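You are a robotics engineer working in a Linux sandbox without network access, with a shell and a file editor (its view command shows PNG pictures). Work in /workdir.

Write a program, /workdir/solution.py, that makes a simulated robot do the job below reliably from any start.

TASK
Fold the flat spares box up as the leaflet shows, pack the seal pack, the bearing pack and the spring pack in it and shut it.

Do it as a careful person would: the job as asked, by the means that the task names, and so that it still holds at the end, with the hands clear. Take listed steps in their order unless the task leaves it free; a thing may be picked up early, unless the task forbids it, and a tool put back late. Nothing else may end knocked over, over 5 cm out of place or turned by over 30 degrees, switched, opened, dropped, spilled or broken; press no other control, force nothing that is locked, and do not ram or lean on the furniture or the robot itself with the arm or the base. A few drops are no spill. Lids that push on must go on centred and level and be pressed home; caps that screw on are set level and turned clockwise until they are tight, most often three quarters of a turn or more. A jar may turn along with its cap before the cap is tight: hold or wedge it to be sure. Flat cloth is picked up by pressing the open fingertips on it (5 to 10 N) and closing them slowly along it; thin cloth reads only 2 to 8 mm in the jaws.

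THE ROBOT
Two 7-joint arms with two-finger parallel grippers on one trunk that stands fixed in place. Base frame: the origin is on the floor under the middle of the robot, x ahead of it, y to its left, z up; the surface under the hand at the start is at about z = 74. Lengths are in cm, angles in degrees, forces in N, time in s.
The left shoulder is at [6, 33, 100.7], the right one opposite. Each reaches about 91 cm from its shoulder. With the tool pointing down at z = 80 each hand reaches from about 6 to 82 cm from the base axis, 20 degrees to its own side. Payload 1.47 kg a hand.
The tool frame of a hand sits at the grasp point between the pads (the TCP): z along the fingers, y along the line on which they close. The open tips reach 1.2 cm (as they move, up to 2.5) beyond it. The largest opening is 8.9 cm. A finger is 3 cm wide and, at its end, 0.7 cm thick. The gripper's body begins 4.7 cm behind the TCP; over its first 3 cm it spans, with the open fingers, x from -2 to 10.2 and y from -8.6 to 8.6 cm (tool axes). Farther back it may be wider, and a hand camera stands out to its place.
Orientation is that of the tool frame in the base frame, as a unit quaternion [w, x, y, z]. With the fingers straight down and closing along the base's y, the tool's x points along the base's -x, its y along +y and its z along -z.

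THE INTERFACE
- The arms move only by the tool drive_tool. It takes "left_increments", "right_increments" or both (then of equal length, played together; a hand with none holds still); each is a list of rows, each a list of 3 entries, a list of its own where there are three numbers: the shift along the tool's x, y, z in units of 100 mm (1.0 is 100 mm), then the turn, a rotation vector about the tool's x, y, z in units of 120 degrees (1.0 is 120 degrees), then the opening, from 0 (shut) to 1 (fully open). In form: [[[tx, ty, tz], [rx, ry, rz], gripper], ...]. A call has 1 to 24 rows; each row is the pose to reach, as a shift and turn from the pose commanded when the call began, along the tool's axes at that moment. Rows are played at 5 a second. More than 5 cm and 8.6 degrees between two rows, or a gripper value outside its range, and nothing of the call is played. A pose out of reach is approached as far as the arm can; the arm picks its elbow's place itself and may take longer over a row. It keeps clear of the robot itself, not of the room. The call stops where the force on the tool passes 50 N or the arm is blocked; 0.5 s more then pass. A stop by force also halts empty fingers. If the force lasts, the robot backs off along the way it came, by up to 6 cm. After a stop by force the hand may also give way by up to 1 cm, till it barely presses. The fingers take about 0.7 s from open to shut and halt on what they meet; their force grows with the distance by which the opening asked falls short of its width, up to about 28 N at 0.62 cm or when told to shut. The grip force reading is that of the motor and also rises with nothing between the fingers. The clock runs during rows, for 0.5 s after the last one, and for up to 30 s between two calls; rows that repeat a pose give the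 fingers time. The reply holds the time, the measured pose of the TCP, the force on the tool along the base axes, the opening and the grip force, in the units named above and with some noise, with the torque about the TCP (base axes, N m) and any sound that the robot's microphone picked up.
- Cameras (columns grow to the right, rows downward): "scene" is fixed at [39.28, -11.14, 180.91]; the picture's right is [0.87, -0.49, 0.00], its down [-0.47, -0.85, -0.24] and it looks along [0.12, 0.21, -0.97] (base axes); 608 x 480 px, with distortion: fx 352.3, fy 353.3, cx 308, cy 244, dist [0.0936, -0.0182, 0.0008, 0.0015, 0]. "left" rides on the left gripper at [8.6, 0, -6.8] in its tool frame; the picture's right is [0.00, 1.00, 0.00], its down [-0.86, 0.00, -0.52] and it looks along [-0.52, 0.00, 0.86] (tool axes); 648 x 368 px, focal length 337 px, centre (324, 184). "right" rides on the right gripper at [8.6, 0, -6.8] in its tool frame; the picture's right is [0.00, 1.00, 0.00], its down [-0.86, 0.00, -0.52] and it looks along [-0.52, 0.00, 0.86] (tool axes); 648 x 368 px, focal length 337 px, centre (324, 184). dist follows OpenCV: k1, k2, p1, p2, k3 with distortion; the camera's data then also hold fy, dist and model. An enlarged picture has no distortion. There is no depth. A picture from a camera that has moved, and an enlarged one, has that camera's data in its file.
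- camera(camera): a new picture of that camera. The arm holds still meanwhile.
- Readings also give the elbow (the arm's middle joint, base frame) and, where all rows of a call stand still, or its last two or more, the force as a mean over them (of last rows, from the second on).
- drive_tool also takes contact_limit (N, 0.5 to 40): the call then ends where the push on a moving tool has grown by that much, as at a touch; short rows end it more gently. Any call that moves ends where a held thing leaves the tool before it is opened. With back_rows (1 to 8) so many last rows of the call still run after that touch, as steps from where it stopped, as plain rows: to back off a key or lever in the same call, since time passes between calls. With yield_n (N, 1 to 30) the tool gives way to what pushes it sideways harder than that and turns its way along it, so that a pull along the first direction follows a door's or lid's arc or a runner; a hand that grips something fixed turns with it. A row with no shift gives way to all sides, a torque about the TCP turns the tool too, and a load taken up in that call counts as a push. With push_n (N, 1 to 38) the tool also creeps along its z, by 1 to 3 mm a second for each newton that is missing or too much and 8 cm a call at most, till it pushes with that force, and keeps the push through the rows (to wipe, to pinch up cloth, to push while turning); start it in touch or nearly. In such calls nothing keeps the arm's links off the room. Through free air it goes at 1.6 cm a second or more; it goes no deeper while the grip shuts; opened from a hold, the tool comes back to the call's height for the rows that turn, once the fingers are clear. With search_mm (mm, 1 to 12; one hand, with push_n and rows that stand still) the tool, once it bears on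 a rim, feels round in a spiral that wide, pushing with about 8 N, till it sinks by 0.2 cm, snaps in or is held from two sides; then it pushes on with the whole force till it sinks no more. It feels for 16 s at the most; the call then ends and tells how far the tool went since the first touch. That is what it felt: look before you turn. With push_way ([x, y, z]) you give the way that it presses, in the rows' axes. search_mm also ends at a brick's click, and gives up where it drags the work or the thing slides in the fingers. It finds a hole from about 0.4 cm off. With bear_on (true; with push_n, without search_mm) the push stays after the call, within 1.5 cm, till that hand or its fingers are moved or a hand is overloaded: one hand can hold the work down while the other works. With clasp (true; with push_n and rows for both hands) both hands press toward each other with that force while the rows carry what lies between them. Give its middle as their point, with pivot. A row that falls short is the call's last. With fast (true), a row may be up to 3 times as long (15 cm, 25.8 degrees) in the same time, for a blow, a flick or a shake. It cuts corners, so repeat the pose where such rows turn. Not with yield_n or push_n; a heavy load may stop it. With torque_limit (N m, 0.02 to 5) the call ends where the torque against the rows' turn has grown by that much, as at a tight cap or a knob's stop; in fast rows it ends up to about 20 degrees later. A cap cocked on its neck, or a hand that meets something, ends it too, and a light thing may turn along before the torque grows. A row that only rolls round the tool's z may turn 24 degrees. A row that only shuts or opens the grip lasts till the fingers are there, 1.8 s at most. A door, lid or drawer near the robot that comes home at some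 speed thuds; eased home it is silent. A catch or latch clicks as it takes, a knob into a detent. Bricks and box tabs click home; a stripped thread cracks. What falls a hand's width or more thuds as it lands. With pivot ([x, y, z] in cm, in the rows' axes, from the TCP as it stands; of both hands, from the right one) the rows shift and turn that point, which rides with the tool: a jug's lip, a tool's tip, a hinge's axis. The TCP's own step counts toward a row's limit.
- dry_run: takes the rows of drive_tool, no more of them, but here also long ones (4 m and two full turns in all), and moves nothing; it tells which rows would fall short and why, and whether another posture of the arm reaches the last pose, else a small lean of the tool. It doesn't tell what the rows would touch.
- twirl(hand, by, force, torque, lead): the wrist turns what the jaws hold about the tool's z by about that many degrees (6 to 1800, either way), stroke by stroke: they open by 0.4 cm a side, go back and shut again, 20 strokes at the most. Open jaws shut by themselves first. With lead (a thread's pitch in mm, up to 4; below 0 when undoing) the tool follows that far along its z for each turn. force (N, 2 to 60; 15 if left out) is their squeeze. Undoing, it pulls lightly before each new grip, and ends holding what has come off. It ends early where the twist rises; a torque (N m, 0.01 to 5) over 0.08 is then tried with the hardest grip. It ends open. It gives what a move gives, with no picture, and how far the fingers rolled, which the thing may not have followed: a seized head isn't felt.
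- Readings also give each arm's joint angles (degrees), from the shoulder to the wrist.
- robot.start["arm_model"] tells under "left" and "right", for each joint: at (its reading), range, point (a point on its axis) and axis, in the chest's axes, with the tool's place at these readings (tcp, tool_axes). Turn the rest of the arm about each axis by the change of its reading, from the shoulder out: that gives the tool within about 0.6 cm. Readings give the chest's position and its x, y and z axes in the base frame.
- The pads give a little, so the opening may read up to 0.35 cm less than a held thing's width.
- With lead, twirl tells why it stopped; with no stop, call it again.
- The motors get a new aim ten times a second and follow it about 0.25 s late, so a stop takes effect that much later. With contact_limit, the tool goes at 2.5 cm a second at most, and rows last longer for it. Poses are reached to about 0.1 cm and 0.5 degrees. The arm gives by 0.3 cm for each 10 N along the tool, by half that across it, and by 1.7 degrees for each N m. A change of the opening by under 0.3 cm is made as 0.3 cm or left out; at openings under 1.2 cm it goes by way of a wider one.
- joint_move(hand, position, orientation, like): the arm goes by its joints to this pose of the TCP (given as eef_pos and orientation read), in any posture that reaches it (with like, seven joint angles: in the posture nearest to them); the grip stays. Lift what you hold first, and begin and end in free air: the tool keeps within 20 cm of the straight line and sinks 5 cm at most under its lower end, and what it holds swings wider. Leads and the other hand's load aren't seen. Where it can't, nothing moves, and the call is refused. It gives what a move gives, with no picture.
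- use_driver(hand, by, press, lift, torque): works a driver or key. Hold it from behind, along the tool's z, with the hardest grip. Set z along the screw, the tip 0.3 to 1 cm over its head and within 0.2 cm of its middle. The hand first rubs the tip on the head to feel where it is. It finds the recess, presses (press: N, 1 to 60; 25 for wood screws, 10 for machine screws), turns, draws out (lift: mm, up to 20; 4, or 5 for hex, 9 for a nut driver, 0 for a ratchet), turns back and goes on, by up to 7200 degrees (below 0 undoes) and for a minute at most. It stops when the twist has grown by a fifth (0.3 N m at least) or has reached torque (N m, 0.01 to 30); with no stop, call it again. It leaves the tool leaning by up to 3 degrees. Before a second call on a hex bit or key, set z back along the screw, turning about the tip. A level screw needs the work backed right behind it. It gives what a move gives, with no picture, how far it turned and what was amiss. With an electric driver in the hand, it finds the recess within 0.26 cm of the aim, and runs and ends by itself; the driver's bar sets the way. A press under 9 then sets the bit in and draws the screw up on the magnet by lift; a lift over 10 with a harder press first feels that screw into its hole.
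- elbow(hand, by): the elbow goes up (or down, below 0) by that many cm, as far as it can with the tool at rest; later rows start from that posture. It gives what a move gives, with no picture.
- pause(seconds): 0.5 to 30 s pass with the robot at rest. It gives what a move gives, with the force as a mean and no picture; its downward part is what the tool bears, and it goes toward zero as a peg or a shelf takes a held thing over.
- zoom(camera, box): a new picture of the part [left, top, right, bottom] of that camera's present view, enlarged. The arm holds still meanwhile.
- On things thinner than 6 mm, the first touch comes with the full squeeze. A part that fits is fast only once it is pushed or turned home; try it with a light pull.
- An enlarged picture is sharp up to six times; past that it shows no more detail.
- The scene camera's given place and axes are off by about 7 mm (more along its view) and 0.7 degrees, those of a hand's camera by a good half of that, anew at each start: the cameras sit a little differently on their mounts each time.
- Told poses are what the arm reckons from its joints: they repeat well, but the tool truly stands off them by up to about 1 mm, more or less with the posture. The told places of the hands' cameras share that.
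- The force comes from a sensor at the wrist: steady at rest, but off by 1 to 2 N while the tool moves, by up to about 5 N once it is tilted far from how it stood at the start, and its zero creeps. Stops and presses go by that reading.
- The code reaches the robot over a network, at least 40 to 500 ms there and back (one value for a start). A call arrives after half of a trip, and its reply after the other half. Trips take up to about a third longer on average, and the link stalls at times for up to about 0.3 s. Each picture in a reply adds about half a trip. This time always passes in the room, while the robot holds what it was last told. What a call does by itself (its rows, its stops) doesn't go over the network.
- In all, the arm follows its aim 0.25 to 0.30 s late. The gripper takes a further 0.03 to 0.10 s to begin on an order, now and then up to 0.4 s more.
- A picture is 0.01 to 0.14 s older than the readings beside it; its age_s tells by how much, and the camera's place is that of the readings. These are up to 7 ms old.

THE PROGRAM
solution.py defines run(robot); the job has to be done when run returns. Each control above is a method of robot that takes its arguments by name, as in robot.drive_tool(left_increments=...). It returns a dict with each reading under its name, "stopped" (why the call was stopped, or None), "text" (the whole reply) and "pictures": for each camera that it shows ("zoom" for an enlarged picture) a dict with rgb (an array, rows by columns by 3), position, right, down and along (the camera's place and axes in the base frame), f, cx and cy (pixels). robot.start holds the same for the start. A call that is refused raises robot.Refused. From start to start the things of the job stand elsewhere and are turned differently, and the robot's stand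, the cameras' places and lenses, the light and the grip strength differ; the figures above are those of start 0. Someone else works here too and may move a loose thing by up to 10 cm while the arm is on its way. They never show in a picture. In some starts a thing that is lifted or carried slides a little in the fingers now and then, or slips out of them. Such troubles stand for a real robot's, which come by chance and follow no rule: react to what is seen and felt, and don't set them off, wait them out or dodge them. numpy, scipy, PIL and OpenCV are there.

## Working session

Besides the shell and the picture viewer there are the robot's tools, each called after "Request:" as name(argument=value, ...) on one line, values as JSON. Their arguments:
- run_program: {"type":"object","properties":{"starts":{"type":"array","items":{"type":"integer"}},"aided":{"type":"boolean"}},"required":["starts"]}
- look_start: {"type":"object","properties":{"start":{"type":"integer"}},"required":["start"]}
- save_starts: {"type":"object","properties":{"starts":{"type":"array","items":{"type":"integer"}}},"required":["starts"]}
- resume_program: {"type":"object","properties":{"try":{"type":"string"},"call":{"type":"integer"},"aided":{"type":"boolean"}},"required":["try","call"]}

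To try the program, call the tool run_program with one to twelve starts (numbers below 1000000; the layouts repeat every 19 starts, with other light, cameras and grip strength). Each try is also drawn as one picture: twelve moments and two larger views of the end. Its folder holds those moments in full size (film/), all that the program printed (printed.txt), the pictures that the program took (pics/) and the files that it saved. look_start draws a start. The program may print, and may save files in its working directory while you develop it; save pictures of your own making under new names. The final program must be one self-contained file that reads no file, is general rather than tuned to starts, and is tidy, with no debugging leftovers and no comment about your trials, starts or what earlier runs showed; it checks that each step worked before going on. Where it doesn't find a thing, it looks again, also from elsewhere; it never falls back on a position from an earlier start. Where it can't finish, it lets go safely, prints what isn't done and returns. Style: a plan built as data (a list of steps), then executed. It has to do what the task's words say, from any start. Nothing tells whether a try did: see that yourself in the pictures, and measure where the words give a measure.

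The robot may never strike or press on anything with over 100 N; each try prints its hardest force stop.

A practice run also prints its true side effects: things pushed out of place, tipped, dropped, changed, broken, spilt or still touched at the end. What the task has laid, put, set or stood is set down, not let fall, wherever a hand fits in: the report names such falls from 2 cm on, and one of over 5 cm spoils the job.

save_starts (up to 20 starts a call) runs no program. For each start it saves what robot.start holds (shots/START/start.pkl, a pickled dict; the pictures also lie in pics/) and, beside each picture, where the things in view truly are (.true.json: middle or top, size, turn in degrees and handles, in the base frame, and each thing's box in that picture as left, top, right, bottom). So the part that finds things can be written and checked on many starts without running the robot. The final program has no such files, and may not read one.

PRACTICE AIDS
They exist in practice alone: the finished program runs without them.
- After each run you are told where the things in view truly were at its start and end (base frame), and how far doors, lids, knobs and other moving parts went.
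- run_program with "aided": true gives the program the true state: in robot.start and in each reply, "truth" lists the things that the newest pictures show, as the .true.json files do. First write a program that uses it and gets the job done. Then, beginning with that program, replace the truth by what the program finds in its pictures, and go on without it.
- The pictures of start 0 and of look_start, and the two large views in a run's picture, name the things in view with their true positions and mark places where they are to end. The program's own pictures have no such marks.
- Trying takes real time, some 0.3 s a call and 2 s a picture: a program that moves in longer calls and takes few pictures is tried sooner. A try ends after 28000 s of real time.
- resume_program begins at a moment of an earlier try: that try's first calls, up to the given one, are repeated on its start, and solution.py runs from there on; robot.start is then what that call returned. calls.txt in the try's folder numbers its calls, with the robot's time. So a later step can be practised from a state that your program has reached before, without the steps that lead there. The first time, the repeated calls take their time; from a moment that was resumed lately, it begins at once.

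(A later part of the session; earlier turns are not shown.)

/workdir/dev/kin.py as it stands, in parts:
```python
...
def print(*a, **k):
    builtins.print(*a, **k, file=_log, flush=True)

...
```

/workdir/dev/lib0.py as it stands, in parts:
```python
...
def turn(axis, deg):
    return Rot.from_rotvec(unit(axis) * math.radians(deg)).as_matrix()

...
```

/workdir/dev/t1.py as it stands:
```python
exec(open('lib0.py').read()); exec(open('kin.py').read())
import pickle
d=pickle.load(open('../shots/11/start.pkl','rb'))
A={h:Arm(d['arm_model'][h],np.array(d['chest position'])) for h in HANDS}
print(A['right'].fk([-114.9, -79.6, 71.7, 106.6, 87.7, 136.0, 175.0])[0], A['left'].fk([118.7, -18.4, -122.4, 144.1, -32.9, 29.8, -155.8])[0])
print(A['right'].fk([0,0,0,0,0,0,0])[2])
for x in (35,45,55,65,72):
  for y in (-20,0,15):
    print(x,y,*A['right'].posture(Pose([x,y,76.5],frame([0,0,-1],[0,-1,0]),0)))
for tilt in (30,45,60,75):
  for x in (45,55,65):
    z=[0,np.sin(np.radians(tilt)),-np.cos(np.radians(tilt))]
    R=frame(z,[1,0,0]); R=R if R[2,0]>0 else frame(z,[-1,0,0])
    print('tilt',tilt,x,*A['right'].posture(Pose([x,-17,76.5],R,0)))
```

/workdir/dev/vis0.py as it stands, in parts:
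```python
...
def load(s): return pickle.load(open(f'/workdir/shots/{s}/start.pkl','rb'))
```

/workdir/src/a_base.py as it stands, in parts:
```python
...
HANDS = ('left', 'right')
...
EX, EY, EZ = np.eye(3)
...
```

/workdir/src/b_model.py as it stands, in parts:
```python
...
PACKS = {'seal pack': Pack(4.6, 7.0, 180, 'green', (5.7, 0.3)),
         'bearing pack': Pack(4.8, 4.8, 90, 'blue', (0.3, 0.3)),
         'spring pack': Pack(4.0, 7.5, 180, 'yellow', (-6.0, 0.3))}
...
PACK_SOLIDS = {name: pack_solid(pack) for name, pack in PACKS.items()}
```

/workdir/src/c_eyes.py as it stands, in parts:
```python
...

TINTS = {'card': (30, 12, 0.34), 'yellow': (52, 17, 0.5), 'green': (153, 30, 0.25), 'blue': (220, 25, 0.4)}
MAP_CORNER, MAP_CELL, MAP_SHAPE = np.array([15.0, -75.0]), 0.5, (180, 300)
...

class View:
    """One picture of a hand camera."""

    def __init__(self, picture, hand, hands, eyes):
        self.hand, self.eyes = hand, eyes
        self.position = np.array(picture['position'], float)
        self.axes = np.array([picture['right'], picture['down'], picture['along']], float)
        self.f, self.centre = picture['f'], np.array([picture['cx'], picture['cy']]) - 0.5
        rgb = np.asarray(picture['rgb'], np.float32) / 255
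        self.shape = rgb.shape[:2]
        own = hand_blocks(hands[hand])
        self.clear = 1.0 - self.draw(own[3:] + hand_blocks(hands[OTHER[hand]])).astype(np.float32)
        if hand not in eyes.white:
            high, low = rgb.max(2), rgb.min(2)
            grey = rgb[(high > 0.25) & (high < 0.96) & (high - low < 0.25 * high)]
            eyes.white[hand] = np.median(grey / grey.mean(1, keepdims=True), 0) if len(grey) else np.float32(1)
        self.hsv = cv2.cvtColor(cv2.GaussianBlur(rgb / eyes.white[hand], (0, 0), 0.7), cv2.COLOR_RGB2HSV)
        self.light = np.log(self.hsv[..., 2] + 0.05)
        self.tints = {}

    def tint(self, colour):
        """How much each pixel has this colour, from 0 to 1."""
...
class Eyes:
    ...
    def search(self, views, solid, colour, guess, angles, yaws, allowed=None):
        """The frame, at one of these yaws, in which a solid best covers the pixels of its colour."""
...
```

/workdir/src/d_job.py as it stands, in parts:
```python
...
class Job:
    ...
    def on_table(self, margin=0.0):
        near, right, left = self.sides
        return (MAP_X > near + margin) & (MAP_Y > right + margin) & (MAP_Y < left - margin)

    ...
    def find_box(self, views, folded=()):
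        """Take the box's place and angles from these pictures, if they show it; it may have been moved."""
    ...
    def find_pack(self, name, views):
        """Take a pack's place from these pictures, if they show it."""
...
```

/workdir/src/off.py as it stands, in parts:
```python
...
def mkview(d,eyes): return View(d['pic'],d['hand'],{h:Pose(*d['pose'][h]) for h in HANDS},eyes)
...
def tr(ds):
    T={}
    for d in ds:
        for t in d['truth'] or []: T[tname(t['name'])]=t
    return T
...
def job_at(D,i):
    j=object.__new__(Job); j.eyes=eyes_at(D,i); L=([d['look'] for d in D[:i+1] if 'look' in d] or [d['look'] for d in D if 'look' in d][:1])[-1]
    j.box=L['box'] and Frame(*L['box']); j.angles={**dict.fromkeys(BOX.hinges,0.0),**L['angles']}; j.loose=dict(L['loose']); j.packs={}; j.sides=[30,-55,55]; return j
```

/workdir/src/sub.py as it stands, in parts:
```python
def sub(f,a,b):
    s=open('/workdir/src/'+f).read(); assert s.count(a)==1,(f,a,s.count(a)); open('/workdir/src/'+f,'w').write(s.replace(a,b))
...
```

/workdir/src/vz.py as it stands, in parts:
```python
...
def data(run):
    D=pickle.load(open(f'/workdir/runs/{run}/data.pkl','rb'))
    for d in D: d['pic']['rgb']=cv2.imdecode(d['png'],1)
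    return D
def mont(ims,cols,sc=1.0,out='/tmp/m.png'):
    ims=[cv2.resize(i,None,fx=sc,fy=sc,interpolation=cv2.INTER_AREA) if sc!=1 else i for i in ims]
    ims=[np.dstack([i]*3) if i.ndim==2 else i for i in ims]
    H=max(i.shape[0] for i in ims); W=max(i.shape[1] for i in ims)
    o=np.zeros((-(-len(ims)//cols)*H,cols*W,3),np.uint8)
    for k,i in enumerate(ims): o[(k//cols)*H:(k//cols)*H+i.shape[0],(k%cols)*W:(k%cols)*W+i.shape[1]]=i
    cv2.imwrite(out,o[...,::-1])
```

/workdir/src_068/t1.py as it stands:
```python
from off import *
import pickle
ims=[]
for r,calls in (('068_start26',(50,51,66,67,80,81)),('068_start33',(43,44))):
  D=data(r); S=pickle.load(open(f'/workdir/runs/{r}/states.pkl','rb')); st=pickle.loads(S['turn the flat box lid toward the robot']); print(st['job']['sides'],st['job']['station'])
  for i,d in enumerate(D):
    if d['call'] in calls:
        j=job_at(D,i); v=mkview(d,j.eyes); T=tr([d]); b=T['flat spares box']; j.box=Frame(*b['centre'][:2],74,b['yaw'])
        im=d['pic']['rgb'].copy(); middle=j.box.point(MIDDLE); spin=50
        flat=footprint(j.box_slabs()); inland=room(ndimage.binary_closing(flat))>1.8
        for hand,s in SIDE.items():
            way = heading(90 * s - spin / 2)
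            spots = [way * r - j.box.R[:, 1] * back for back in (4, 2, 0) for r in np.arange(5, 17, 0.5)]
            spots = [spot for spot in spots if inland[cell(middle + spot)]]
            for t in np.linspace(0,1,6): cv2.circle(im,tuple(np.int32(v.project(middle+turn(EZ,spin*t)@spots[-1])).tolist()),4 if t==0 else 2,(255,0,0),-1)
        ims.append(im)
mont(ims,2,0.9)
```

```bash
cd /workdir/src; cat z_dev.py; echo ------; cat mk; echo ------; cat off.py; echo ------; cat x_trace.py; echo ------; cat x_a.py; echo -----; cat sm; cat lg; cat py; cat t1.py; ls /workdir; ls /workdir/tries 2>/dev/null | tail
```

```text
import builtins, pickle, time, traceback
_log = open('log.txt', 'w')
_log2 = open('log2.txt', 'w')
def print(*a, file2=0, **k):
    builtins.print(*a, **k, file=_log2 if file2 else _log, flush=True)
log = print
np.set_printoptions(precision=2, suppress=True, linewidth=200)
TRUTH, NCALL, DATA, STEP = {}, [0], [], ['']
USE_TRUTH = False
def tname(n):
    n = n.replace('flat spares box ', '').replace('lid wing', 'wing').replace('lid flap', 'flap')
    return n.replace('left', '@').replace('right', 'left').replace('@', 'right')
def short(n): return n if n == 'lid' else ''.join(w[0] for w in n.split())
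_call = Rig.call
def _dev_call(self, name, **args):
    r = _call(self, name, **args)
    NCALL[0] += 1
    for t in r.get('truth') or []:
        TRUTH[tname(t['name'])] = dict(t, call=NCALL[0])
    if r.get('stopped') or 'out of reach' in r['text']:
        log('   [%d] STOP' % NCALL[0], (r.get('stopped') or ''.join(re.findall('.*out of reach.*', r['text'])))[:130])
    if 'heard' in r['text']: log('   [%d]' % NCALL[0], *re.findall('heard.*', r['text']))
    if name == 'camera' and args['camera'] in HANDS:
        h = args['camera']
        DATA.append(dict(tag=STEP[0], call=NCALL[0], hand=h, pic={k: v for k, v in r['pictures'][h].items() if k != 'rgb'}, png=cv2.imencode('.png', r['pictures'][h]['rgb'])[1], truth=r.get('truth'), pose={k: (self.measured(k).p, self.measured(k).R, self.gap(k)) for k in HANDS}))
    return r
Rig.call = _dev_call
def true_box():
    b = TRUTH['flat spares box']; yaws = [b['yaw']]
    for k, off in (('front wall', 180), ('back wall', 0), ('right side', 90), ('left side', -90)):
        if k in TRUTH:
            a = TRUTH[k]['axis']; d = wrap(math.degrees(math.atan2(a[1], a[0])) - off - b['yaw'])
            if abs(d) < 1: yaws += [b['yaw'] + d] * 2
    return Frame(*b['centre'][:2], 74, np.mean(yaws))
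_find_box = Job.find_box
FITS = []
_fit_box = Job.fit_box
def _dev_fit_box(self, *a, **k):
    f = _fit_box(self, *a, **k); FITS.append(f); return f
Job.fit_box = _dev_fit_box
def _dev_find_box(self, views, folded=()):
    FITS.clear(); before = dict(box=self.box and (*self.box.origin, self.box.yaw), angles=dict(self.angles), loose=dict(self.loose), folded=list(folded), n=len(views), mount=dict(self.eyes.mount), white=dict(self.eyes.white))
    DATA[-1]['look'] = before
    ok = _find_box(self, views, folded)
    s = '  [%d] look %s' % (NCALL[0], ' '.join('%.2f/%d' % (f.share, f.count) for f in FITS))
    if self.box: s += ' at %.1f %.1f %.0f' % (*self.box.origin[:2], self.box.yaw)
    if 'flat spares box' in TRUTH and self.box:
        t = true_box(); e = t.local(self.box.origin); s += ' err %.2f %.2f %.1f |' % (e[0], e[1], wrap(self.box.yaw - t.yaw))
        for n in BOX.hinges:
            if n in TRUTH and TRUTH[n]['call'] > NCALL[0] - len(views):
                a = TRUTH[n]['now']; d = self.angles.get(n, 0) - a
                if n in folded or abs(d) > 3 or abs(a - TRUTH.get('_' + n, 0)) > 3: s += ' %s %.0f(%+.0f)' % (short(n), a, d); TRUTH['_' + n] = a
                if USE_TRUTH: self.angles[n] = a if abs(a) > 0.5 else 0
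        if USE_TRUTH: self.box, ok = t, True
    else: s += ' |' + ''.join(' %s %.0f' % (short(n), self.angles[n]) for n in folded)
    log(s)
    return ok
Job.find_box = _dev_find_box
_find_pack = Job.find_pack
def _dev_find_pack(self, name, views):
    ok = _find_pack(self, name, views)
    e = self.packs[name].origin[:2] - TRUTH[name]['centre'][:2] if ok and name in TRUTH else None
    if not ok or e is not None and np.abs(e).max() > (0.3 if self.eyes.mount['left'].any() else 0.9): log('  [%d] pack' % NCALL[0], name, ok, e)
    return ok
Job.find_pack = _dev_find_pack
_attempt = attempt
def attempt(job, step):
    STEP[0] = step.name
    state = {k: v for k, v in job.__dict__.items() if k not in ('rig', 'eyes')}
    enc = lambda v: ('F', *v.origin, v.yaw) if isinstance(v, Frame) else {k: enc(x) for k, x in v.items()} if isinstance(v, dict) else v
    STATES[step.name] = pickle.dumps(dict(call=NCALL[0], job=enc(state), mount=job.eyes.mount, white=job.eyes.white, table=job.eyes.table, heard=job.rig.heard, cmd={h: (c.p, c.R, c.gap) for h, c in job.rig.cmd.items()}, model=MODEL[0]))
    log('[%d] t=%.0f %s' % (NCALL[0], job.rig.last['t'], step.name))
    if 'left_joint angles' in job.rig.last: print('J', step.name, *[(np.round(job.rig.last[h + '_joint angles']), np.round(job.rig.arm[h].posture(job.rig.cmd[h]))) for h in HANDS], file2=1)
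    return _attempt(job, step)
STATES, MODEL, RESUME = {}, [None], None
_run = run
def run(robot):
    try:
        if RESUME:
            import base64, zlib
            name, blob = RESUME; st = pickle.loads(zlib.decompress(base64.b64decode(blob)))
            robot.start.setdefault('arm_model', st['model'][0]); robot.start.setdefault('chest position', st['model'][1])
            for h in HANDS:
                c = st['cmd'][h]; x, y, z, w = Rotation.from_matrix(c[1]).as_quat()
                for k, v in (('_eef_pos', list(c[0])), ('_orientation', [w, x, y, z]), ('_finger_gap', c[2]), ('_ft_force', [0, 0, 0])): robot.start.setdefault(h + k, v)
            robot.start.setdefault('t', 0)
            dec = lambda v: Frame(*v[1:]) if isinstance(v, tuple) and v and v[0] == 'F' else {k: dec(x) for k, x in v.items()} if isinstance(v, dict) else v
            init = Job.__init__
            def _init(self, robot):
                init(self, robot); self.__dict__.update(dec(st['job'])); self.eyes.mount, self.eyes.white, self.eyes.table = st['mount'], st['white'], st['table']
                self.angles = {**dict.fromkeys(BOX.hinges, 0.0), **self.angles}; self.rig.heard = st['heard']; self.rig.cmd = {h: Pose(*c) for h, c in st['cmd'].items()}
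            Job.__init__ = _init; NCALL[0] = st['call']
            del PLAN[:[s.name for s in PLAN].index(globals().get('RENAME', name))]
        MODEL[0] = (robot.start['arm_model'], robot.start['chest position'])
        _run(robot)
    except Exception:
        log(traceback.format_exc()[-900:])
    finally:
        pickle.dump(DATA, open('data.pkl', 'wb')); pickle.dump(STATES, open('states.pkl', 'wb'))
------
#!/usr/bin/env python3
"""mk [final] [truth] [RUN STEPWORDS] [extra.py]"""
import sys,pickle,zlib,base64
a=sys.argv[1:]; P='/workdir/src/'
s=''.join(open(P+f).read() for f in ('a_base.py','b_model.py','c_eyes.py','d_job.py','e_fold.py','f_plan.py'))
if 'final' not in a:
    s+=open(P+'z_dev.py').read()
    if 'truth' in a: s+='\nUSE_TRUTH = True\n'; a.remove('truth')
    for f in [x for x in a if x.endswith('.py')]: s+='\n'+open(P+f).read(); a.remove(f)
    if a:
        S=pickle.load(open(f'/workdir/runs/{a[0]}/states.pkl','rb')); name=[n for n in S if a[1] in n][0]
        s+=f'\nRESUME = ({name!r}, {base64.b64encode(zlib.compress(S[name]))!r})\n'; print(name,'call',pickle.loads(S[name])['call'])
compile(s,'solution.py','exec'); open('/workdir/solution.py','w').write(s)
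------
import sys; sys.path.insert(0,'/workdir/src')
for f in ('a_base.py','b_model.py','c_eyes.py'): exec(open('/workdir/src/'+f).read())
from vz import data, mont
import time
np.set_printoptions(precision=2, suppress=True, linewidth=200)
def mkview(d,eyes): return View(d['pic'],d['hand'],{h:Pose(*d['pose'][h]) for h in HANDS},eyes)
def tname(n):
    n=n.replace('flat spares box ','').replace('lid wing','wing').replace('lid flap','flap')
    return n.replace('left','@').replace('right','left').replace('@','right')
def tr(ds):
    T={}
    for d in ds:
        for t in d['truth'] or []: T[tname(t['name'])]=t
    return T
def overlay(v,d,solid,colour,fit):
    im=d['pic']['rgb'].copy(); pl=solid.placed(fit.frame,fit.angles)
    im[(v.clear<0.5)]=im[(v.clear<0.5)]//2+np.uint8([0,0,70])
    keep,n,found=v.edges(solid,pl,colour,4); P=v.project(solid.rim(pl)[0])[keep]
    for p,f in zip(P,found): cv2.circle(im,tuple(np.int32(p*8).tolist()),10,(0,255,0) if abs(f)<1.5 else (255,0,0),-1,shift=3)
    return im
def eyes_at(D,i):
    e=Eyes(None,74.0)
    L=[d['look'] for d in D[:i+1] if 'look' in d] or [d['look'] for d in D if 'look' in d][:1]; e.mount,e.white=L[-1]['mount'],dict(L[-1]['white']); return e
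exec(open('/workdir/src/d_job.py').read()); TABLE=74.0
def job_at(D,i):
    j=object.__new__(Job); j.eyes=eyes_at(D,i); L=([d['look'] for d in D[:i+1] if 'look' in d] or [d['look'] for d in D if 'look' in d][:1])[-1]
    j.box=L['box'] and Frame(*L['box']); j.angles={**dict.fromkeys(BOX.hinges,0.0),**L['angles']}; j.loose=dict(L['loose']); j.packs={}; j.sides=[30,-55,55]; return j
------
TRACE, CHUNK, SHOW, LAST = globals().get('TRACE', ()), globals().get('CHUNK', 24), globals().get('SHOW', ()), globals().get('LAST')
JOB = [None]
_att2 = attempt
def attempt(job, step):
    JOB[0] = job
    ok = _att2(job, step._replace(tries=globals().get('TRIES', step.tries)))
    if LAST and LAST in step.name: raise SystemExit
    return ok
_run2 = run
def run(robot):
    try: _run2(robot)
    except SystemExit: pass
def trace(rig, hands, tag=''):
    job = JOB[0]; f = {h: rig.force(h) @ job.box.R for h in HANDS}; tips = {h: job.box.local(rig.tip(h)) for h in HANDS}
    for cam in globals().get('CAMS', ('scene',)): r = rig.call('camera', camera=cam)
    n = len(globals().get('CAMS', ('scene',)))
    s = ' '.join('%s %.0f' % (short(k), TRUTH[k]['now']) for k in BOX.hinges if k in TRUTH and TRUTH[k]['call'] > NCALL[0] - n and (short(k) in SHOW))
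    if TRUTH.get('flat spares box', {}).get('call', 0) > NCALL[0] - n:
        t = true_box(); s += ' box %s %.0f' % (job.box.local(t.origin)[:2].round(1), wrap(t.yaw - job.box.yaw))
    log('  T%d' % NCALL[0], tag, *['%s %s g%.1f F%s' % (h[0], tips[h].round(1), rig.gap(h), f[h].round(0)) for h in hands], s)
_go = Rig.go
def _trace_go(self, ways, step=4.0, settle=0, **k):
    if not any(w in STEP[0] for w in TRACE): return _go(self, ways, step=step, settle=settle, **k)
    n = max(map(len, ways.values())); chunk = 99 if 'push_n' in k else CHUNK
    for i in range(0, n, chunk):
        part = {h: w[i:i + chunk] or w[-1:] for h, w in ways.items()}
        _go(self, part, step=step, settle=settle if i + chunk >= n else 0, **k)
        if any(JOB[0].box.local(self.tip(h))[2] < globals().get('BELOW', 9.5) and h in globals().get('WHO', HANDS) for h in ways): trace(self, list(ways))
Rig.go = _trace_go
------
WHO=('right',); TRACE=('roll the inner',); CHUNK=2; SHOW=('fw','wt','iw','lfe','rfe','ls','rs'); LAST='roll the inner'; TRIES=1; CAMS=('scene',); BELOW=9.5
_go0=Rig.go
def rep(self):
    r=self.call('camera',camera='right'); t=true_box()
    a={k:TRUTH[k]['now'] for k in ('front wall','wall top','inner wall') if k in TRUTH}
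    R,tt=BOX.placed(t,a)['inner wall'][:2]; e=t.local(R@np.array([0,-16.38,0])+tt)
    p=t.local(self.tip('right',(1.5,-2.03,0))); q=t.local(self.tip('right',(-1.5,-2.03,0)))
    log('  %d low d %.2f z %.2f  high d %.2f z %.2f  edge d %.2f z %.2f'%(NCALL[0],-6.43-p[1],p[2],-6.43-q[1],q[2],-6.43-e[1],e[2]),(self.force('right')@t.R).round(1),list(a.values()))
def go0(self,ways,**k):
    if 'front wall up' in STEP[0] and 'right' in ways and 'push_n' in k and len(ways['right'])>6:
        w=ways['right']
        for i in range(0,len(w),3):
            _go0(self,{'right':w[i:i+3]},**{**k,'settle':1}); rep(self)
    else: _go0(self,ways,**k)
Rig.go=go0
-----
#!/usr/bin/env python3
"""compact summary of logs"""
import sys,glob,re,os
n=sys.argv[1] if len(sys.argv)>1 else sorted(os.listdir('/workdir/runs'))[-1][:3]
for d in sorted(glob.glob(f'/workdir/runs/{n}*')):
    if not os.path.exists(d+'/log.txt'): print(d,'no log'); continue
    L=open(d+'/log.txt').read().splitlines(); out=[]; E=[]; step=''; cal=False; nd=0
    for l in L:
        m=re.match(r'\[(\d+)\] t=(\d+) (.*)',l)
        if m:
            step=m[3]; cal|='side up' in step
            out.append('\n' if False else f"<{m[1]} {''.join(w[0] for w in step.split() if w not in('the','and'))}>"); continue
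        m=re.match(r'\s*\[(\d+)\] look (.*?) at (\S+) (\S+) (\S+)(?: err (\S+) (\S+) (\S+))? \|(.*)',l)
        if m:
            sh=max(float(x.split('/')[0]) for x in m[2].split()); e=[float(m[i]) for i in (6,7,8)] if m[6] else [0,0,0]
            bad=cal and (sh<0.7 or max(abs(e[0]),abs(e[1]))>0.3 or abs(e[2])>0.8) or sh<0.5
            if cal: E.append(e)
            if 'turn' in step or 'find' in step: out.append(f'({float(m[3]):.0f},{float(m[4]):.0f},{m[5]})')
            if bad: out.append(f'[{m[1]} sh{m[2]} e{e}]')
            if m[9].strip(): out.append(m[9].strip().replace('(+0)','').replace('(-0)','')+';')
            continue
        if 'held thing left' in l and 'wing' in step: continue
        out.append('\n   !'+l.strip()[:150]+'\n')
    import numpy as np
    print('==',os.path.basename(d),'bias',np.round(np.median(E,0),2) if E else '',' '.join(out).replace('\n \n','\n').replace(' \n   !',' !').replace('\n ',' '))
#!/bin/bash
cd /workdir; n=$(ls runs | tail -1 | cut -c1-3); for d in runs/${1:-$n}*; do echo "== $d"; cat $d/log.txt; done; date
#!/bin/bash
cd /workdir/src; PYTHONPATH=$PYTHONPATH:/workdir/src python3 "$@"
from off import *
D=data('069_start23'); ims=[]
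for i,d in enumerate(D):
    if d['call'] in (5,8,14):
        j=job_at(D,i+3); v=mkview(d,j.eyes); T=tr([d])
        print(j.eyes.white)
        for n in ('spring pack','flat spares box','seal pack','bearing pack'):
            if n in T:
                u=np.int32(v.project(np.array(T[n]['centre'])+[0,0,0.9])); s=np.s_[max(u[1]-6,0):u[1]+6,u[0]-12:u[0]+12]
                print(n,np.median(d['pic']['rgb'][s],(0,1)),np.median(v.hsv[s],(0,1)))
        ims+=[np.uint8(v.tint('yellow')*255),np.uint8(v.tint('card')*255)]
mont(ims,2,0.7)
dev
pics
runs
shots
solution.py
src
src_068
start0
```

```bash
cd /workdir; ls shots; ls shots/* | head -30; ls runs | tail -20; ls runs/069_start23; cat src/vz.py; cd src; ./py t1.py
```

```text
0
1
10
11
12
13
14
15
16
17
18
2
3
4
5
6
7
8
9
shots/0:
pics
start.pkl

shots/1:
pics
start.pkl

shots/10:
pics
start.pkl

shots/11:
pics
start.pkl

shots/12:
pics
start.pkl

shots/13:
pics
start.pkl

shots/14:
pics
start.pkl

shots/15:
pics
062_start4
063_start4
064_start4
065_start4
066_start4
067_start4
068_start19
068_start20
068_start21
068_start22
068_start24
068_start26
068_start29
068_start33
068_start34
068_start37
069_start19
069_start23
069_start25
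069_start34
calls.txt
data.pkl
film.png
log.txt
log2.txt
printed.txt
solution.py
states.pkl
import numpy as np, cv2, pickle, sys
sys.path.insert(0,'/workdir/dev')
from vis0 import project, top
def data(run):
    D=pickle.load(open(f'/workdir/runs/{run}/data.pkl','rb'))
    for d in D: d['pic']['rgb']=cv2.imdecode(d['png'],1)
    return D
def mont(ims,cols,sc=1.0,out='/tmp/m.png'):
    ims=[cv2.resize(i,None,fx=sc,fy=sc,interpolation=cv2.INTER_AREA) if sc!=1 else i for i in ims]
    ims=[np.dstack([i]*3) if i.ndim==2 else i for i in ims]
    H=max(i.shape[0] for i in ims); W=max(i.shape[1] for i in ims)
    o=np.zeros((-(-len(ims)//cols)*H,cols*W,3),np.uint8)
    for k,i in enumerate(ims): o[(k//cols)*H:(k//cols)*H+i.shape[0],(k%cols)*W:(k%cols)*W+i.shape[1]]=i
    cv2.imwrite(out,o[...,::-1])
{'left': array([0.99, 1.02, 1.  ], dtype=float32), 'right': array([0.98, 1.02, 0.99], dtype=float32)}
spring pack [200. 209. 203.] [204.6    0.01   0.8 ]
flat spares box [255. 222. 163.] [33.77  0.36  1.01]
seal pack [193.  241.  210.5] [146.19   0.14   0.92]
bearing pack [216.5 234.5 255. ] [224.09   0.12   1.  ]
{'left': array([0.99, 1.02, 1.  ], dtype=float32), 'right': array([0.98, 1.02, 0.99], dtype=float32)}
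spring pack [255. 255. 197.] [49.73  0.24  1.01]
flat spares box [255. 232. 171.] [37.82  0.33  1.01]
seal pack [nan nan nan] [nan nan nan]
bearing pack [177.  202.5 245. ] [222.43   0.2    0.97]
{'left': array([0.99, 1.02, 1.  ], dtype=float32), 'right': array([0.98, 1.02, 0.99], dtype=float32)}
spring pack [255. 255. 207.] [47.54  0.19  1.01]
flat spares box [254. 243. 179.] [43.74  0.3   1.01]
seal pack [nan nan nan] [nan nan nan]
bearing pack [193. 218. 255.] [221.78   0.19   1.  ]
numpy/_core/fromnumeric.py:3860: RuntimeWarning: Mean of empty slice.
  return _methods._mean(a, axis=axis, dtype=dtype,
numpy/_core/_methods.py:136: RuntimeWarning: invalid value encountered in divide
  ret = um.true_divide(
```

```bash
cd /workdir/src; cat > t1.py <<'E'
from off import *
D=data('069_start23'); print(len(D),[ (d['call'],d['hand']) for d in D])
mont([d['pic']['rgb'] for d in D[:8]],2,0.85)
E
./py t1.py
```

```text
102 [(4, 'left'), (5, 'right'), (7, 'left'), (8, 'right'), (10, 'left'), (11, 'right'), (13, 'left'), (14, 'right'), (16, 'left'), (17, 'right'), (19, 'left'), (20, 'right'), (22, 'left'), (23, 'right'), (25, 'left'), (26, 'right'), (28, 'left'), (29, 'right'), (35, 'left'), (36, 'right'), (38, 'left'), (39, 'right'), (41, 'left'), (42, 'right'), (44, 'left'), (45, 'right'), (47, 'left'), (48, 'right'), (50, 'left'), (51, 'right'), (53, 'right'), (64, 'left'), (77, 'left'), (78, 'right'), (80, 'left'), (81, 'right'), (83, 'left'), (84, 'right'), (86, 'left'), (87, 'right'), (89, 'left'), (90, 'right'), (92, 'left'), (93, 'right'), (95, 'left'), (96, 'right'), (98, 'left'), (99, 'right'), (101, 'left'), (102, 'right'), (104, 'left'), (105, 'right'), (107, 'left'), (108, 'right'), (110, 'left'), (111, 'right'), (113, 'left'), (114, 'right'), (116, 'left'), (117,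 'right'), (119, 'left'), (120, 'right'), (122, 'left'), (123, 'right'), (125, 'left'), (126, 'right'), (128, 'left'), (129, 'right'), (131, 'left'), (132, 'right'), (134, 'left'), (135, 'right'), (137, 'left'), (138, 'right'), (140, 'left'), (141, 'right'), (143, 'left'), (144, 'right'), (146, 'left'), (147, 'right'), (149, 'left'), (150, 'right'), (152, 'left'), (153, 'right'), (155, 'left'), (156, 'right'), (158, 'left'), (159, 'right'), (161, 'left'), (162, 'right'), (164, 'left'), (165, 'right'), (167, 'left'), (168, 'right'), (170, 'left'), (171, 'right'), (173, 'left'), (174, 'right'), (176, 'left'), (177, 'right'), (179, 'left'), (180, 'right')]
```

View /tmp/m.png

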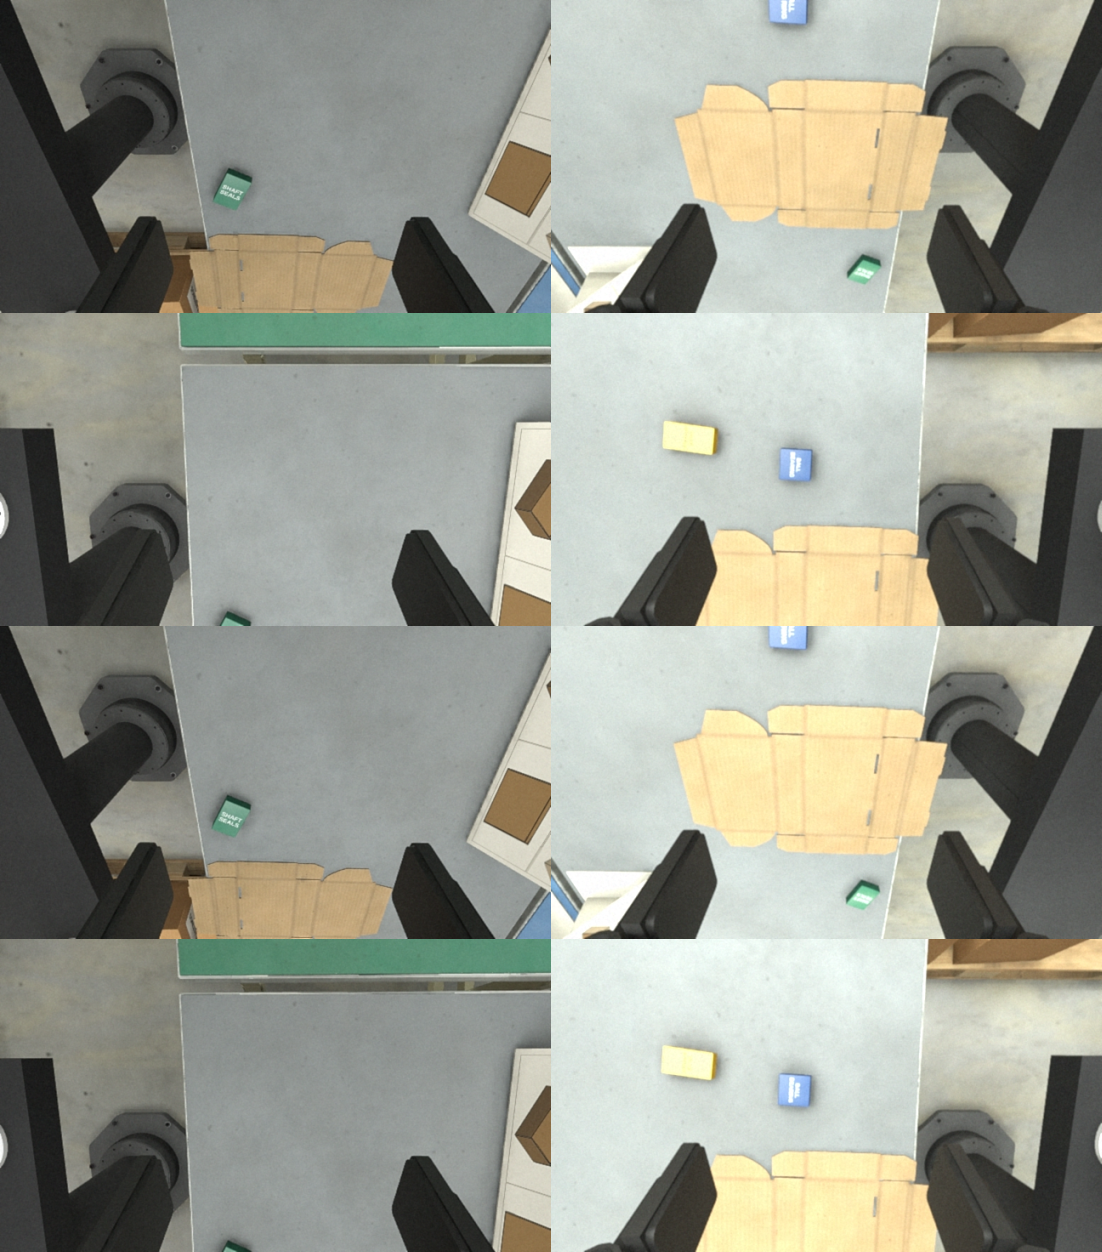

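Request:
save_starts(starts=[100,101,102,103,104,105,106,107,108,109,110,111,112,113,114,115,116,117,118,119])

```text
shots/100: start.pkl, pics/000_scene.true.json, pics/000_right.true.json, pics/000_left.true.json
shots/101: start.pkl, pics/000_scene.true.json, pics/000_right.true.json, pics/000_left.true.json
shots/102: start.pkl, pics/000_scene.true.json, pics/000_right.true.json, pics/000_left.true.json
shots/103: start.pkl, pics/000_scene.true.json, pics/000_right.true.json, pics/000_left.true.json
shots/104: start.pkl, pics/000_scene.true.json, pics/000_right.true.json, pics/000_left.true.json
shots/105: start.pkl, pics/000_scene.true.json, pics/000_right.true.json, pics/000_left.true.json
shots/106: start.pkl, pics/000_scene.true.json, pics/000_right.true.json, pics/000_left.true.json
shots/107: start.pkl, pics/000_scene.true.json, pics/000_right.true.json, pics/000_left.true.json
shots/108: start.pkl, pics/000_scene.true.json, pics/000_right.true.json, pics/000_left.true.json
shots/109: start.pkl, pics/000_scene.true.json, pics/000_right.true.json, pics/000_left.true.json
shots/110: start.pkl, pics/000_scene.true.json, pics/000_right.true.json, pics/000_left.true.json
shots/111: start.pkl, pics/000_scene.true.json, pics/000_right.true.json, pics/000_left.true.json
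shots/112: start.pkl, pics/000_scene.true.json, pics/000_right.true.json, pics/000_left.true.json
shots/113: start.pkl, pics/000_scene.true.json, pics/000_right.true.json, pics/000_left.true.json
shots/114: start.pkl, pics/000_scene.true.json, pics/000_right.true.json, pics/000_left.true.json
shots/115: start.pkl, pics/000_scene.true.json, pics/000_right.true.json, pics/000_left.true.json
shots/116: start.pkl, pics/000_scene.true.json, pics/000_right.true.json, pics/000_left.true.json
shots/117: start.pkl, pics/000_scene.true.json, pics/000_right.true.json, pics/000_left.true.json
shots/118: start.pkl, pics/000_scene.true.json, pics/000_right.true.json, pics/000_left.true.json
shots/119: start.pkl, pics/000_scene.true.json, pics/000_right.true.json, pics/000_left.true.json
```

Request:
save_starts(starts=[120,121,122,123,124,125,126,127,128,129,130,131,132,133,134,135,136,137,138,139])

```text
shots/120: start.pkl, pics/000_scene.true.json, pics/000_right.true.json, pics/000_left.true.json
shots/121: start.pkl, pics/000_scene.true.json, pics/000_right.true.json, pics/000_left.true.json
shots/122: start.pkl, pics/000_scene.true.json, pics/000_right.true.json, pics/000_left.true.json
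shots/123: start.pkl, pics/000_scene.true.json, pics/000_right.true.json, pics/000_left.true.json
shots/124: start.pkl, pics/000_scene.true.json, pics/000_right.true.json, pics/000_left.true.json
shots/125: start.pkl, pics/000_scene.true.json, pics/000_right.true.json, pics/000_left.true.json
shots/126: start.pkl, pics/000_scene.true.json, pics/000_right.true.json, pics/000_left.true.json
shots/127: start.pkl, pics/000_scene.true.json, pics/000_right.true.json, pics/000_left.true.json
shots/128: start.pkl, pics/000_scene.true.json, pics/000_right.true.json, pics/000_left.true.json
shots/129: start.pkl, pics/000_scene.true.json, pics/000_right.true.json, pics/000_left.true.json
shots/130: start.pkl, pics/000_scene.true.json, pics/000_right.true.json, pics/000_left.true.json
shots/131: start.pkl, pics/000_scene.true.json, pics/000_right.true.json, pics/000_left.true.json
shots/132: start.pkl, pics/000_scene.true.json, pics/000_right.true.json, pics/000_left.true.json
shots/133: start.pkl, pics/000_scene.true.json, pics/000_right.true.json, pics/000_left.true.json
shots/134: start.pkl, pics/000_scene.true.json, pics/000_right.true.json, pics/000_left.true.json
shots/135: start.pkl, pics/000_scene.true.json, pics/000_right.true.json, pics/000_left.true.json
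shots/136: start.pkl, pics/000_scene.true.json, pics/000_right.true.json, pics/000_left.true.json
shots/137: start.pkl, pics/000_scene.true.json, pics/000_right.true.json, pics/000_left.true.json
shots/138: start.pkl, pics/000_scene.true.json, pics/000_right.true.json, pics/000_left.true.json
shots/139: start.pkl, pics/000_scene.true.json, pics/000_right.true.json, pics/000_left.true.json
```

```bash
cd /workdir/src; cat > t2.py <<'E'
from off import *
import pickle,json,glob,os,warnings
warnings.simplefilter('ignore')
rows=[]
for s in sorted(map(int,os.listdir('/workdir/shots'))):
    st=pickle.load(open(f'/workdir/shots/{s}/start.pkl','rb'))
    for h in HANDS:
        p=st['pictures'][h]; rgb=p['rgb']; T=json.load(open(f'/workdir/shots/{s}/pics/000_{h}.true.json'))
        T=T if isinstance(T,list) else T.get('things',T)
        A=np.array([p['right'],p['down'],p['along']]); 
        def proj(P):
            q=(np.array(P)-p['position'])@A.T; return np.array([p['cx'],p['cy']])+p['f']*q[...,:2]/q[...,2:]
        o={}
        for t in T:
            if t['name'] in ('spring pack','seal pack','bearing pack','flat spares box'):
                c=np.array(t['centre']); R=turn(EZ,t['yaw']); 
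                pts=np.array([[x,y,0] for x in np.linspace(-1.7,1.7,9) for y in np.linspace(-2,2,9)])@R.T+[c[0],c[1],75.8 if 'pack' in t['name'] else 74.3]
                u=np.int32(proj(pts)); ok=(u[:,0]>=0)&(u[:,0]<648)&(u[:,1]>=0)&(u[:,1]<368)
                if ok.mean()>0.9:
                    px=rgb[u[ok,1],u[ok,0]].astype(float); px=px[px.max(1)>70]
                    if len(px)>50:
                        sat=(px.max(1)-px.min(1))/px.max(1); px=px[sat>=np.median(sat)]
                        o[t['name'][:4]]=np.median(px,0).astype(int)
        g=rgb.reshape(-1,3).astype(float); g=g[(g.max(1)>70)&(g.max(1)-g.min(1)<0.2*g.max(1))]
        rows.append((np.percentile(g[:,1],70),s,h[0],o))
for g,s,h,o in sorted(rows,key=lambda r:r[0]):
    if 'spri' in o or g>185 or g<120: print(int(g),s,h,' '.join(f'{k}{tuple(v.tolist())}' for k,v in sorted(o.items())))
print(np.percentile([r[0] for r in rows],[0,5,25,50,75,95,100]))
E
./py t2.py
```

```text
115 14 l flat(152, 132, 100) seal(44, 98, 78)
126 116 r bear(92, 111, 147) flat(150, 132, 99) spri(211, 195, 114)
135 128 r bear(106, 117, 150) flat(173, 139, 100) spri(244, 207, 110)
136 15 r bear(118, 127, 150) flat(182, 146, 101) spri(230, 205, 118)
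138 1 l bear(92, 111, 143) flat(165, 142, 104) seal(48, 111, 85) spri(220, 198, 70)
139 115 l flat(171, 143, 103) seal(71, 124, 97) spri(227, 200, 79)
139 125 l flat(178, 151, 111) seal(52, 117, 90) spri(224, 196, 67)
140 113 r bear(127, 140, 174) flat(176, 147, 110) spri(228, 194, 56)
140 123 r bear(56, 83, 128) flat(178, 146, 101) spri(245, 209, 105)
141 11 l flat(188, 160, 118) seal(52, 117, 90) spri(247, 210, 59)
141 106 l bear(65, 91, 138) flat(180, 152, 112) seal(53, 119, 91) spri(198, 165, 51)
142 1 r bear(71, 93, 136) flat(178, 149, 108) spri(231, 202, 69)
142 129 r bear(104, 123, 156) flat(180, 154, 110) spri(242, 212, 109)
142 133 r bear(71, 92, 130) flat(175, 145, 100) spri(246, 214, 108)
142 137 r bear(103, 119, 152) flat(183, 150, 107) spri(232, 198, 64)
144 103 l flat(192, 156, 118) seal(118, 152, 135) spri(250, 211, 70)
145 4 r bear(62, 93, 147) flat(187, 159, 117) spri(249, 210, 51)
145 14 r bear(120, 135, 165) flat(208, 171, 123) spri(251, 219, 121)
145 113 l flat(182, 149, 108) seal(59, 112, 87) spri(142, 108, 27)
147 134 l bear(117, 137, 176) flat(174, 151, 114) seal(54, 122, 96) spri(216, 201, 85)
148 108 r bear(60, 88, 133) spri(247, 218, 116)
148 136 r bear(102, 123, 157) flat(182, 155, 113) spri(228, 206, 83)
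150 12 r bear(72, 96, 140) flat(190, 153, 105) spri(244, 211, 106)
150 110 r bear(65, 93, 149) flat(179, 154, 118) spri(229, 210, 115)
150 114 r bear(113, 126, 157) flat(196, 160, 112) spri(255, 223, 108)
150 118 l flat(195, 161, 114) seal(59, 126, 94) spri(251, 220, 81)
150 127 r bear(120, 135, 167) flat(189, 157, 113) spri(249, 213, 82)
151 115 r flat(177, 145, 102) spri(240, 203, 57)
152 9 r bear(59, 91, 151) flat(200, 163, 122) spri(254, 225, 132)
153 2 r bear(117, 139, 174) flat(188, 165, 120) spri(252, 235, 139)
153 6 r bear(91, 117, 169) spri(237, 222, 129)
153 100 r bear(85, 108, 152) flat(208, 167, 120) spri(234, 208, 80)
153 105 r bear(55, 81, 133) flat(192, 157, 117) spri(249, 208, 67)
153 119 r bear(101, 122, 163) flat(202, 167, 120) spri(250, 214, 66)
153 122 r bear(66, 97, 157) flat(174, 156, 122) spri(228, 202, 46)
154 18 l flat(188, 166, 129) seal(57, 126, 104) spri(253, 230, 70)
154 117 r bear(131, 142, 178) flat(198, 162, 119) spri(245, 214, 88)
154 120 r bear(101, 120, 161) flat(189, 155, 108) spri(254, 229, 122)
154 124 r flat(200, 160, 111) spri(253, 205, 64)
154 132 r bear(132, 146, 176) flat(197, 162, 115) spri(252, 212, 60)
155 0 r bear(82, 104, 150) flat(193, 161, 118) spri(254, 230, 135)
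155 8 l flat(197, 171, 125) seal(124, 167, 147) spri(248, 225, 77)
155 106 r bear(119, 135, 169) flat(194, 161, 115) spri(248, 212, 68)
155 135 r bear(122, 138, 175) flat(204, 169, 124) spri(255, 241, 147)
156 112 r bear(118, 133, 172) spri(241, 197, 57)
156 119 l bear(72, 102, 153) flat(201, 167, 120) seal(61, 131, 99) spri(212, 176, 52)
156 124 l bear(119, 134, 167) flat(199, 167, 123) seal(64, 133, 104) spri(249, 217, 79)
157 107 r bear(69, 99, 145) flat(200, 168, 113) spri(254, 232, 111)
157 131 r bear(134, 151, 186) flat(181, 153, 111) spri(247, 206, 68)
158 126 r bear(65, 97, 152) flat(200, 165, 119) spri(255, 236, 136)
159 10 l bear(134, 147, 172) flat(209, 171, 117) seal(77, 140, 103) spri(252, 217, 75)
159 16 r bear(121, 132, 163) flat(211, 168, 118) spri(254, 233, 136)
159 103 r bear(139, 157, 200) flat(192, 163, 123) spri(243, 210, 67)
159 111 r bear(124, 140, 176) flat(197, 166, 119) spri(255, 247, 139)
160 5 r bear(125, 146, 190) flat(203, 173, 132) spri(250, 224, 80)
160 125 r bear(130, 141, 172) flat(211, 169, 120) spri(254, 217, 70)
160 130 r bear(75, 100, 148) flat(201, 164, 118) spri(255, 238, 143)
161 8 r bear(131, 151, 189) flat(201, 171, 125) spri(254, 225, 73)
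162 102 r bear(75, 98, 145) flat(193, 162, 120) spri(254, 235, 130)
163 3 r bear(118, 143, 195) flat(209, 182, 143) spri(244, 224, 96)
163 104 r bear(64, 98, 169) flat(201, 173, 136) spri(254, 235, 126)
163 121 r flat(221, 167, 110) spri(254, 235, 110)
164 13 r bear(134, 153, 187) flat(208, 176, 127) spri(254, 235, 106)
164 109 r bear(104, 130, 171) flat(190, 166, 122) spri(255, 249, 153)
164 122 l flat(201, 168, 127) seal(153, 193, 177) spri(251, 215, 55)
165 10 r bear(73, 99, 141) flat(217, 174, 117) spri(253, 221, 73)
166 138 r bear(127, 145, 178) flat(208, 174, 120) spri(254, 237, 77)
167 127 l bear(86, 115, 169) flat(214, 181, 133) seal(75, 147, 116) spri(252, 236, 77)
167 132 l flat(203, 172, 124) seal(65, 139, 105) spri(255, 227, 72)
169 17 r bear(145, 153, 188) spri(254, 227, 64)
174 134 r flat(209, 180, 136) spri(253, 236, 96)
175 139 r bear(105, 132, 191) flat(206, 174, 133) spri(255, 251, 155)
180 18 r bear(154, 170, 213) flat(206, 170, 126) spri(254, 237, 64)
190 7 r bear(142, 162, 201) flat(225, 192, 141) spri(255, 254, 155)
193 118 r bear(153, 170, 208) flat(236, 193, 137) spri(254, 253, 94)
[115.   129.   143.   153.   160.   174.15 193.  ]
```

```bash
cd /workdir/src; cat sub.py; cat > /tmp/e.py <<'E'
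import sys; sys.path.insert(0,'/workdir/src')
from sub import *
sub('c_eyes.py', "'blue': (220, 25, 0.4)}", "'blue': (220, 25, 0.32)}")
sub('c_eyes.py', '''class View:
    """One picture''', '''def unclip(rgb):
    """Put back what bright light clips: the red of the card, and the depth of the yellow pack's colour."""
    red, green, blue = rgb.transpose(2, 0, 1)
    pale = (red > 0.97) & (green > 0.98)
    card = (red > 0.97) & ~pale & (green > 1.2 * blue) & (green < 1.55 * blue)
    return np.dstack([np.where(card, np.maximum(red, 1.2 * green), red), green,
                      np.where(pale, np.maximum(2.5 * blue - 1.5, 0.2), blue)])


class View:
    """One picture''')
sub('c_eyes.py', "cv2.GaussianBlur(rgb / eyes.white[hand], (0, 0), 0.7)", "cv2.GaussianBlur(unclip(rgb) / eyes.white[hand], (0, 0), 0.7)")
E
python3 /tmp/e.py; cat > t1.py <<'E'
from off import *
D=data('069_start23'); ims=[]
for i,d in enumerate(D):
    if d['call'] in (5,8,14):
        j=job_at(D,i+3); v=mkview(d,j.eyes); T=tr([d])
        ims+=[np.uint8(v.tint('yellow')*255),np.uint8(v.tint('card')*255),np.uint8(np.maximum(v.tint('blue'),v.tint('green'))*255)]
mont(ims,3,0.55)
for a in (0,4,8):
    j=job_at(D,a+3); V=[mkview(d,j.eyes) for d in D[a:a+4]]; T=tr(D[a:a+4])
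    print(j.find_box(V), j.box.origin[:2]-T['flat spares box']['centre'][:2])
    for n in PACKS: print(n, j.find_pack(n,V), n in j.packs and j.packs[n].origin[:2]-T[n]['centre'][:2])
E
./py t1.py
```

```text
def sub(f,a,b):
    s=open('/workdir/src/'+f).read(); assert s.count(a)==1,(f,a,s.count(a)); open('/workdir/src/'+f,'w').write(s.replace(a,b))
def between(f,a,b,new):
    s=open('/workdir/src/'+f).read(); i=s.index(a); j=s.index(b,i+1); open('/workdir/src/'+f,'w').write(s[:i]+new+s[j:])
True [-0.07 -0.18]
seal pack True [ 0.39 -0.58]
bearing pack True [-0.17 -0.03]
spring pack True [-0.29 -0.16]
True [-0.1  -0.18]
seal pack True [ 0.42 -0.57]
bearing pack True [-0.17 -0.03]
spring pack True [-0.31 -0.15]
True [-0.21 -0.24]
seal pack True [ 0.59 -0.68]
bearing pack False False
spring pack True [-0.53 -0.19]
```

View /tmp/m.png

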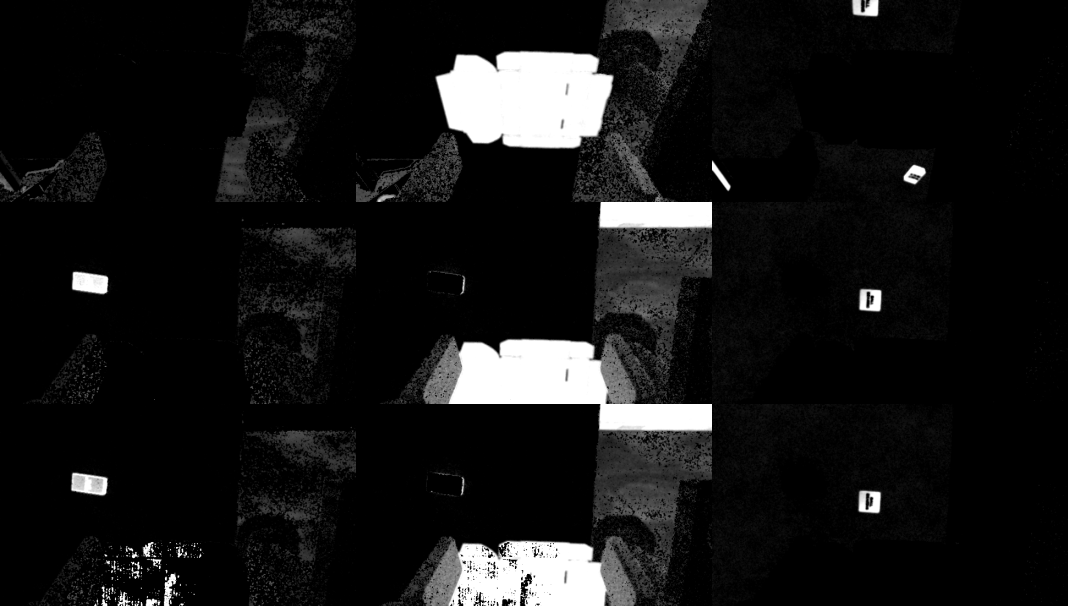

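```bash
cd /workdir/src; cat > /tmp/e.py <<'E'
import sys; sys.path.insert(0,'/workdir/src')
from sub import *
sub('c_eyes.py', "cv2.GaussianBlur(unclip(rgb) / eyes.white[hand], (0, 0), 0.7)", "unclip(cv2.GaussianBlur(rgb, (0, 0), 0.7)) / eyes.white[hand]")
sub('c_eyes.py', "(red > 0.97) & (green > 0.98)", "(red > 0.97) & (green > 0.99)")
E
python3 /tmp/e.py; cat > t1.py <<'E'
from off import *
D=data('069_start23'); ims=[]
a=8
j=job_at(D,a+3); V=[mkview(d,j.eyes) for d in D[a:a+4]]; T=tr(D[a:a+4]); j.find_box(V)
n='bearing pack'
f=j.eyes.search(V,PACK_SOLIDS[n],'blue',j.box,{},range(0,180,15),j.on_table()); print(f.origin,T[n]['centre'])
for d,v in zip(D[a:a+4],V): ims+=[d['pic']['rgb'],np.uint8(v.tint('blue')*255),np.uint8(v.tint('card')*255)]
d=D[7]; v=mkview(d,j.eyes); ims+=[d['pic']['rgb'],np.uint8(v.tint('yellow')*255),np.uint8(v.tint('card')*255)]
mont(ims,3,0.5)
E
./py t1.py
```

```text
[ 60.5 -40.5  74. ] [60.9, -40.7, 74.9]
```

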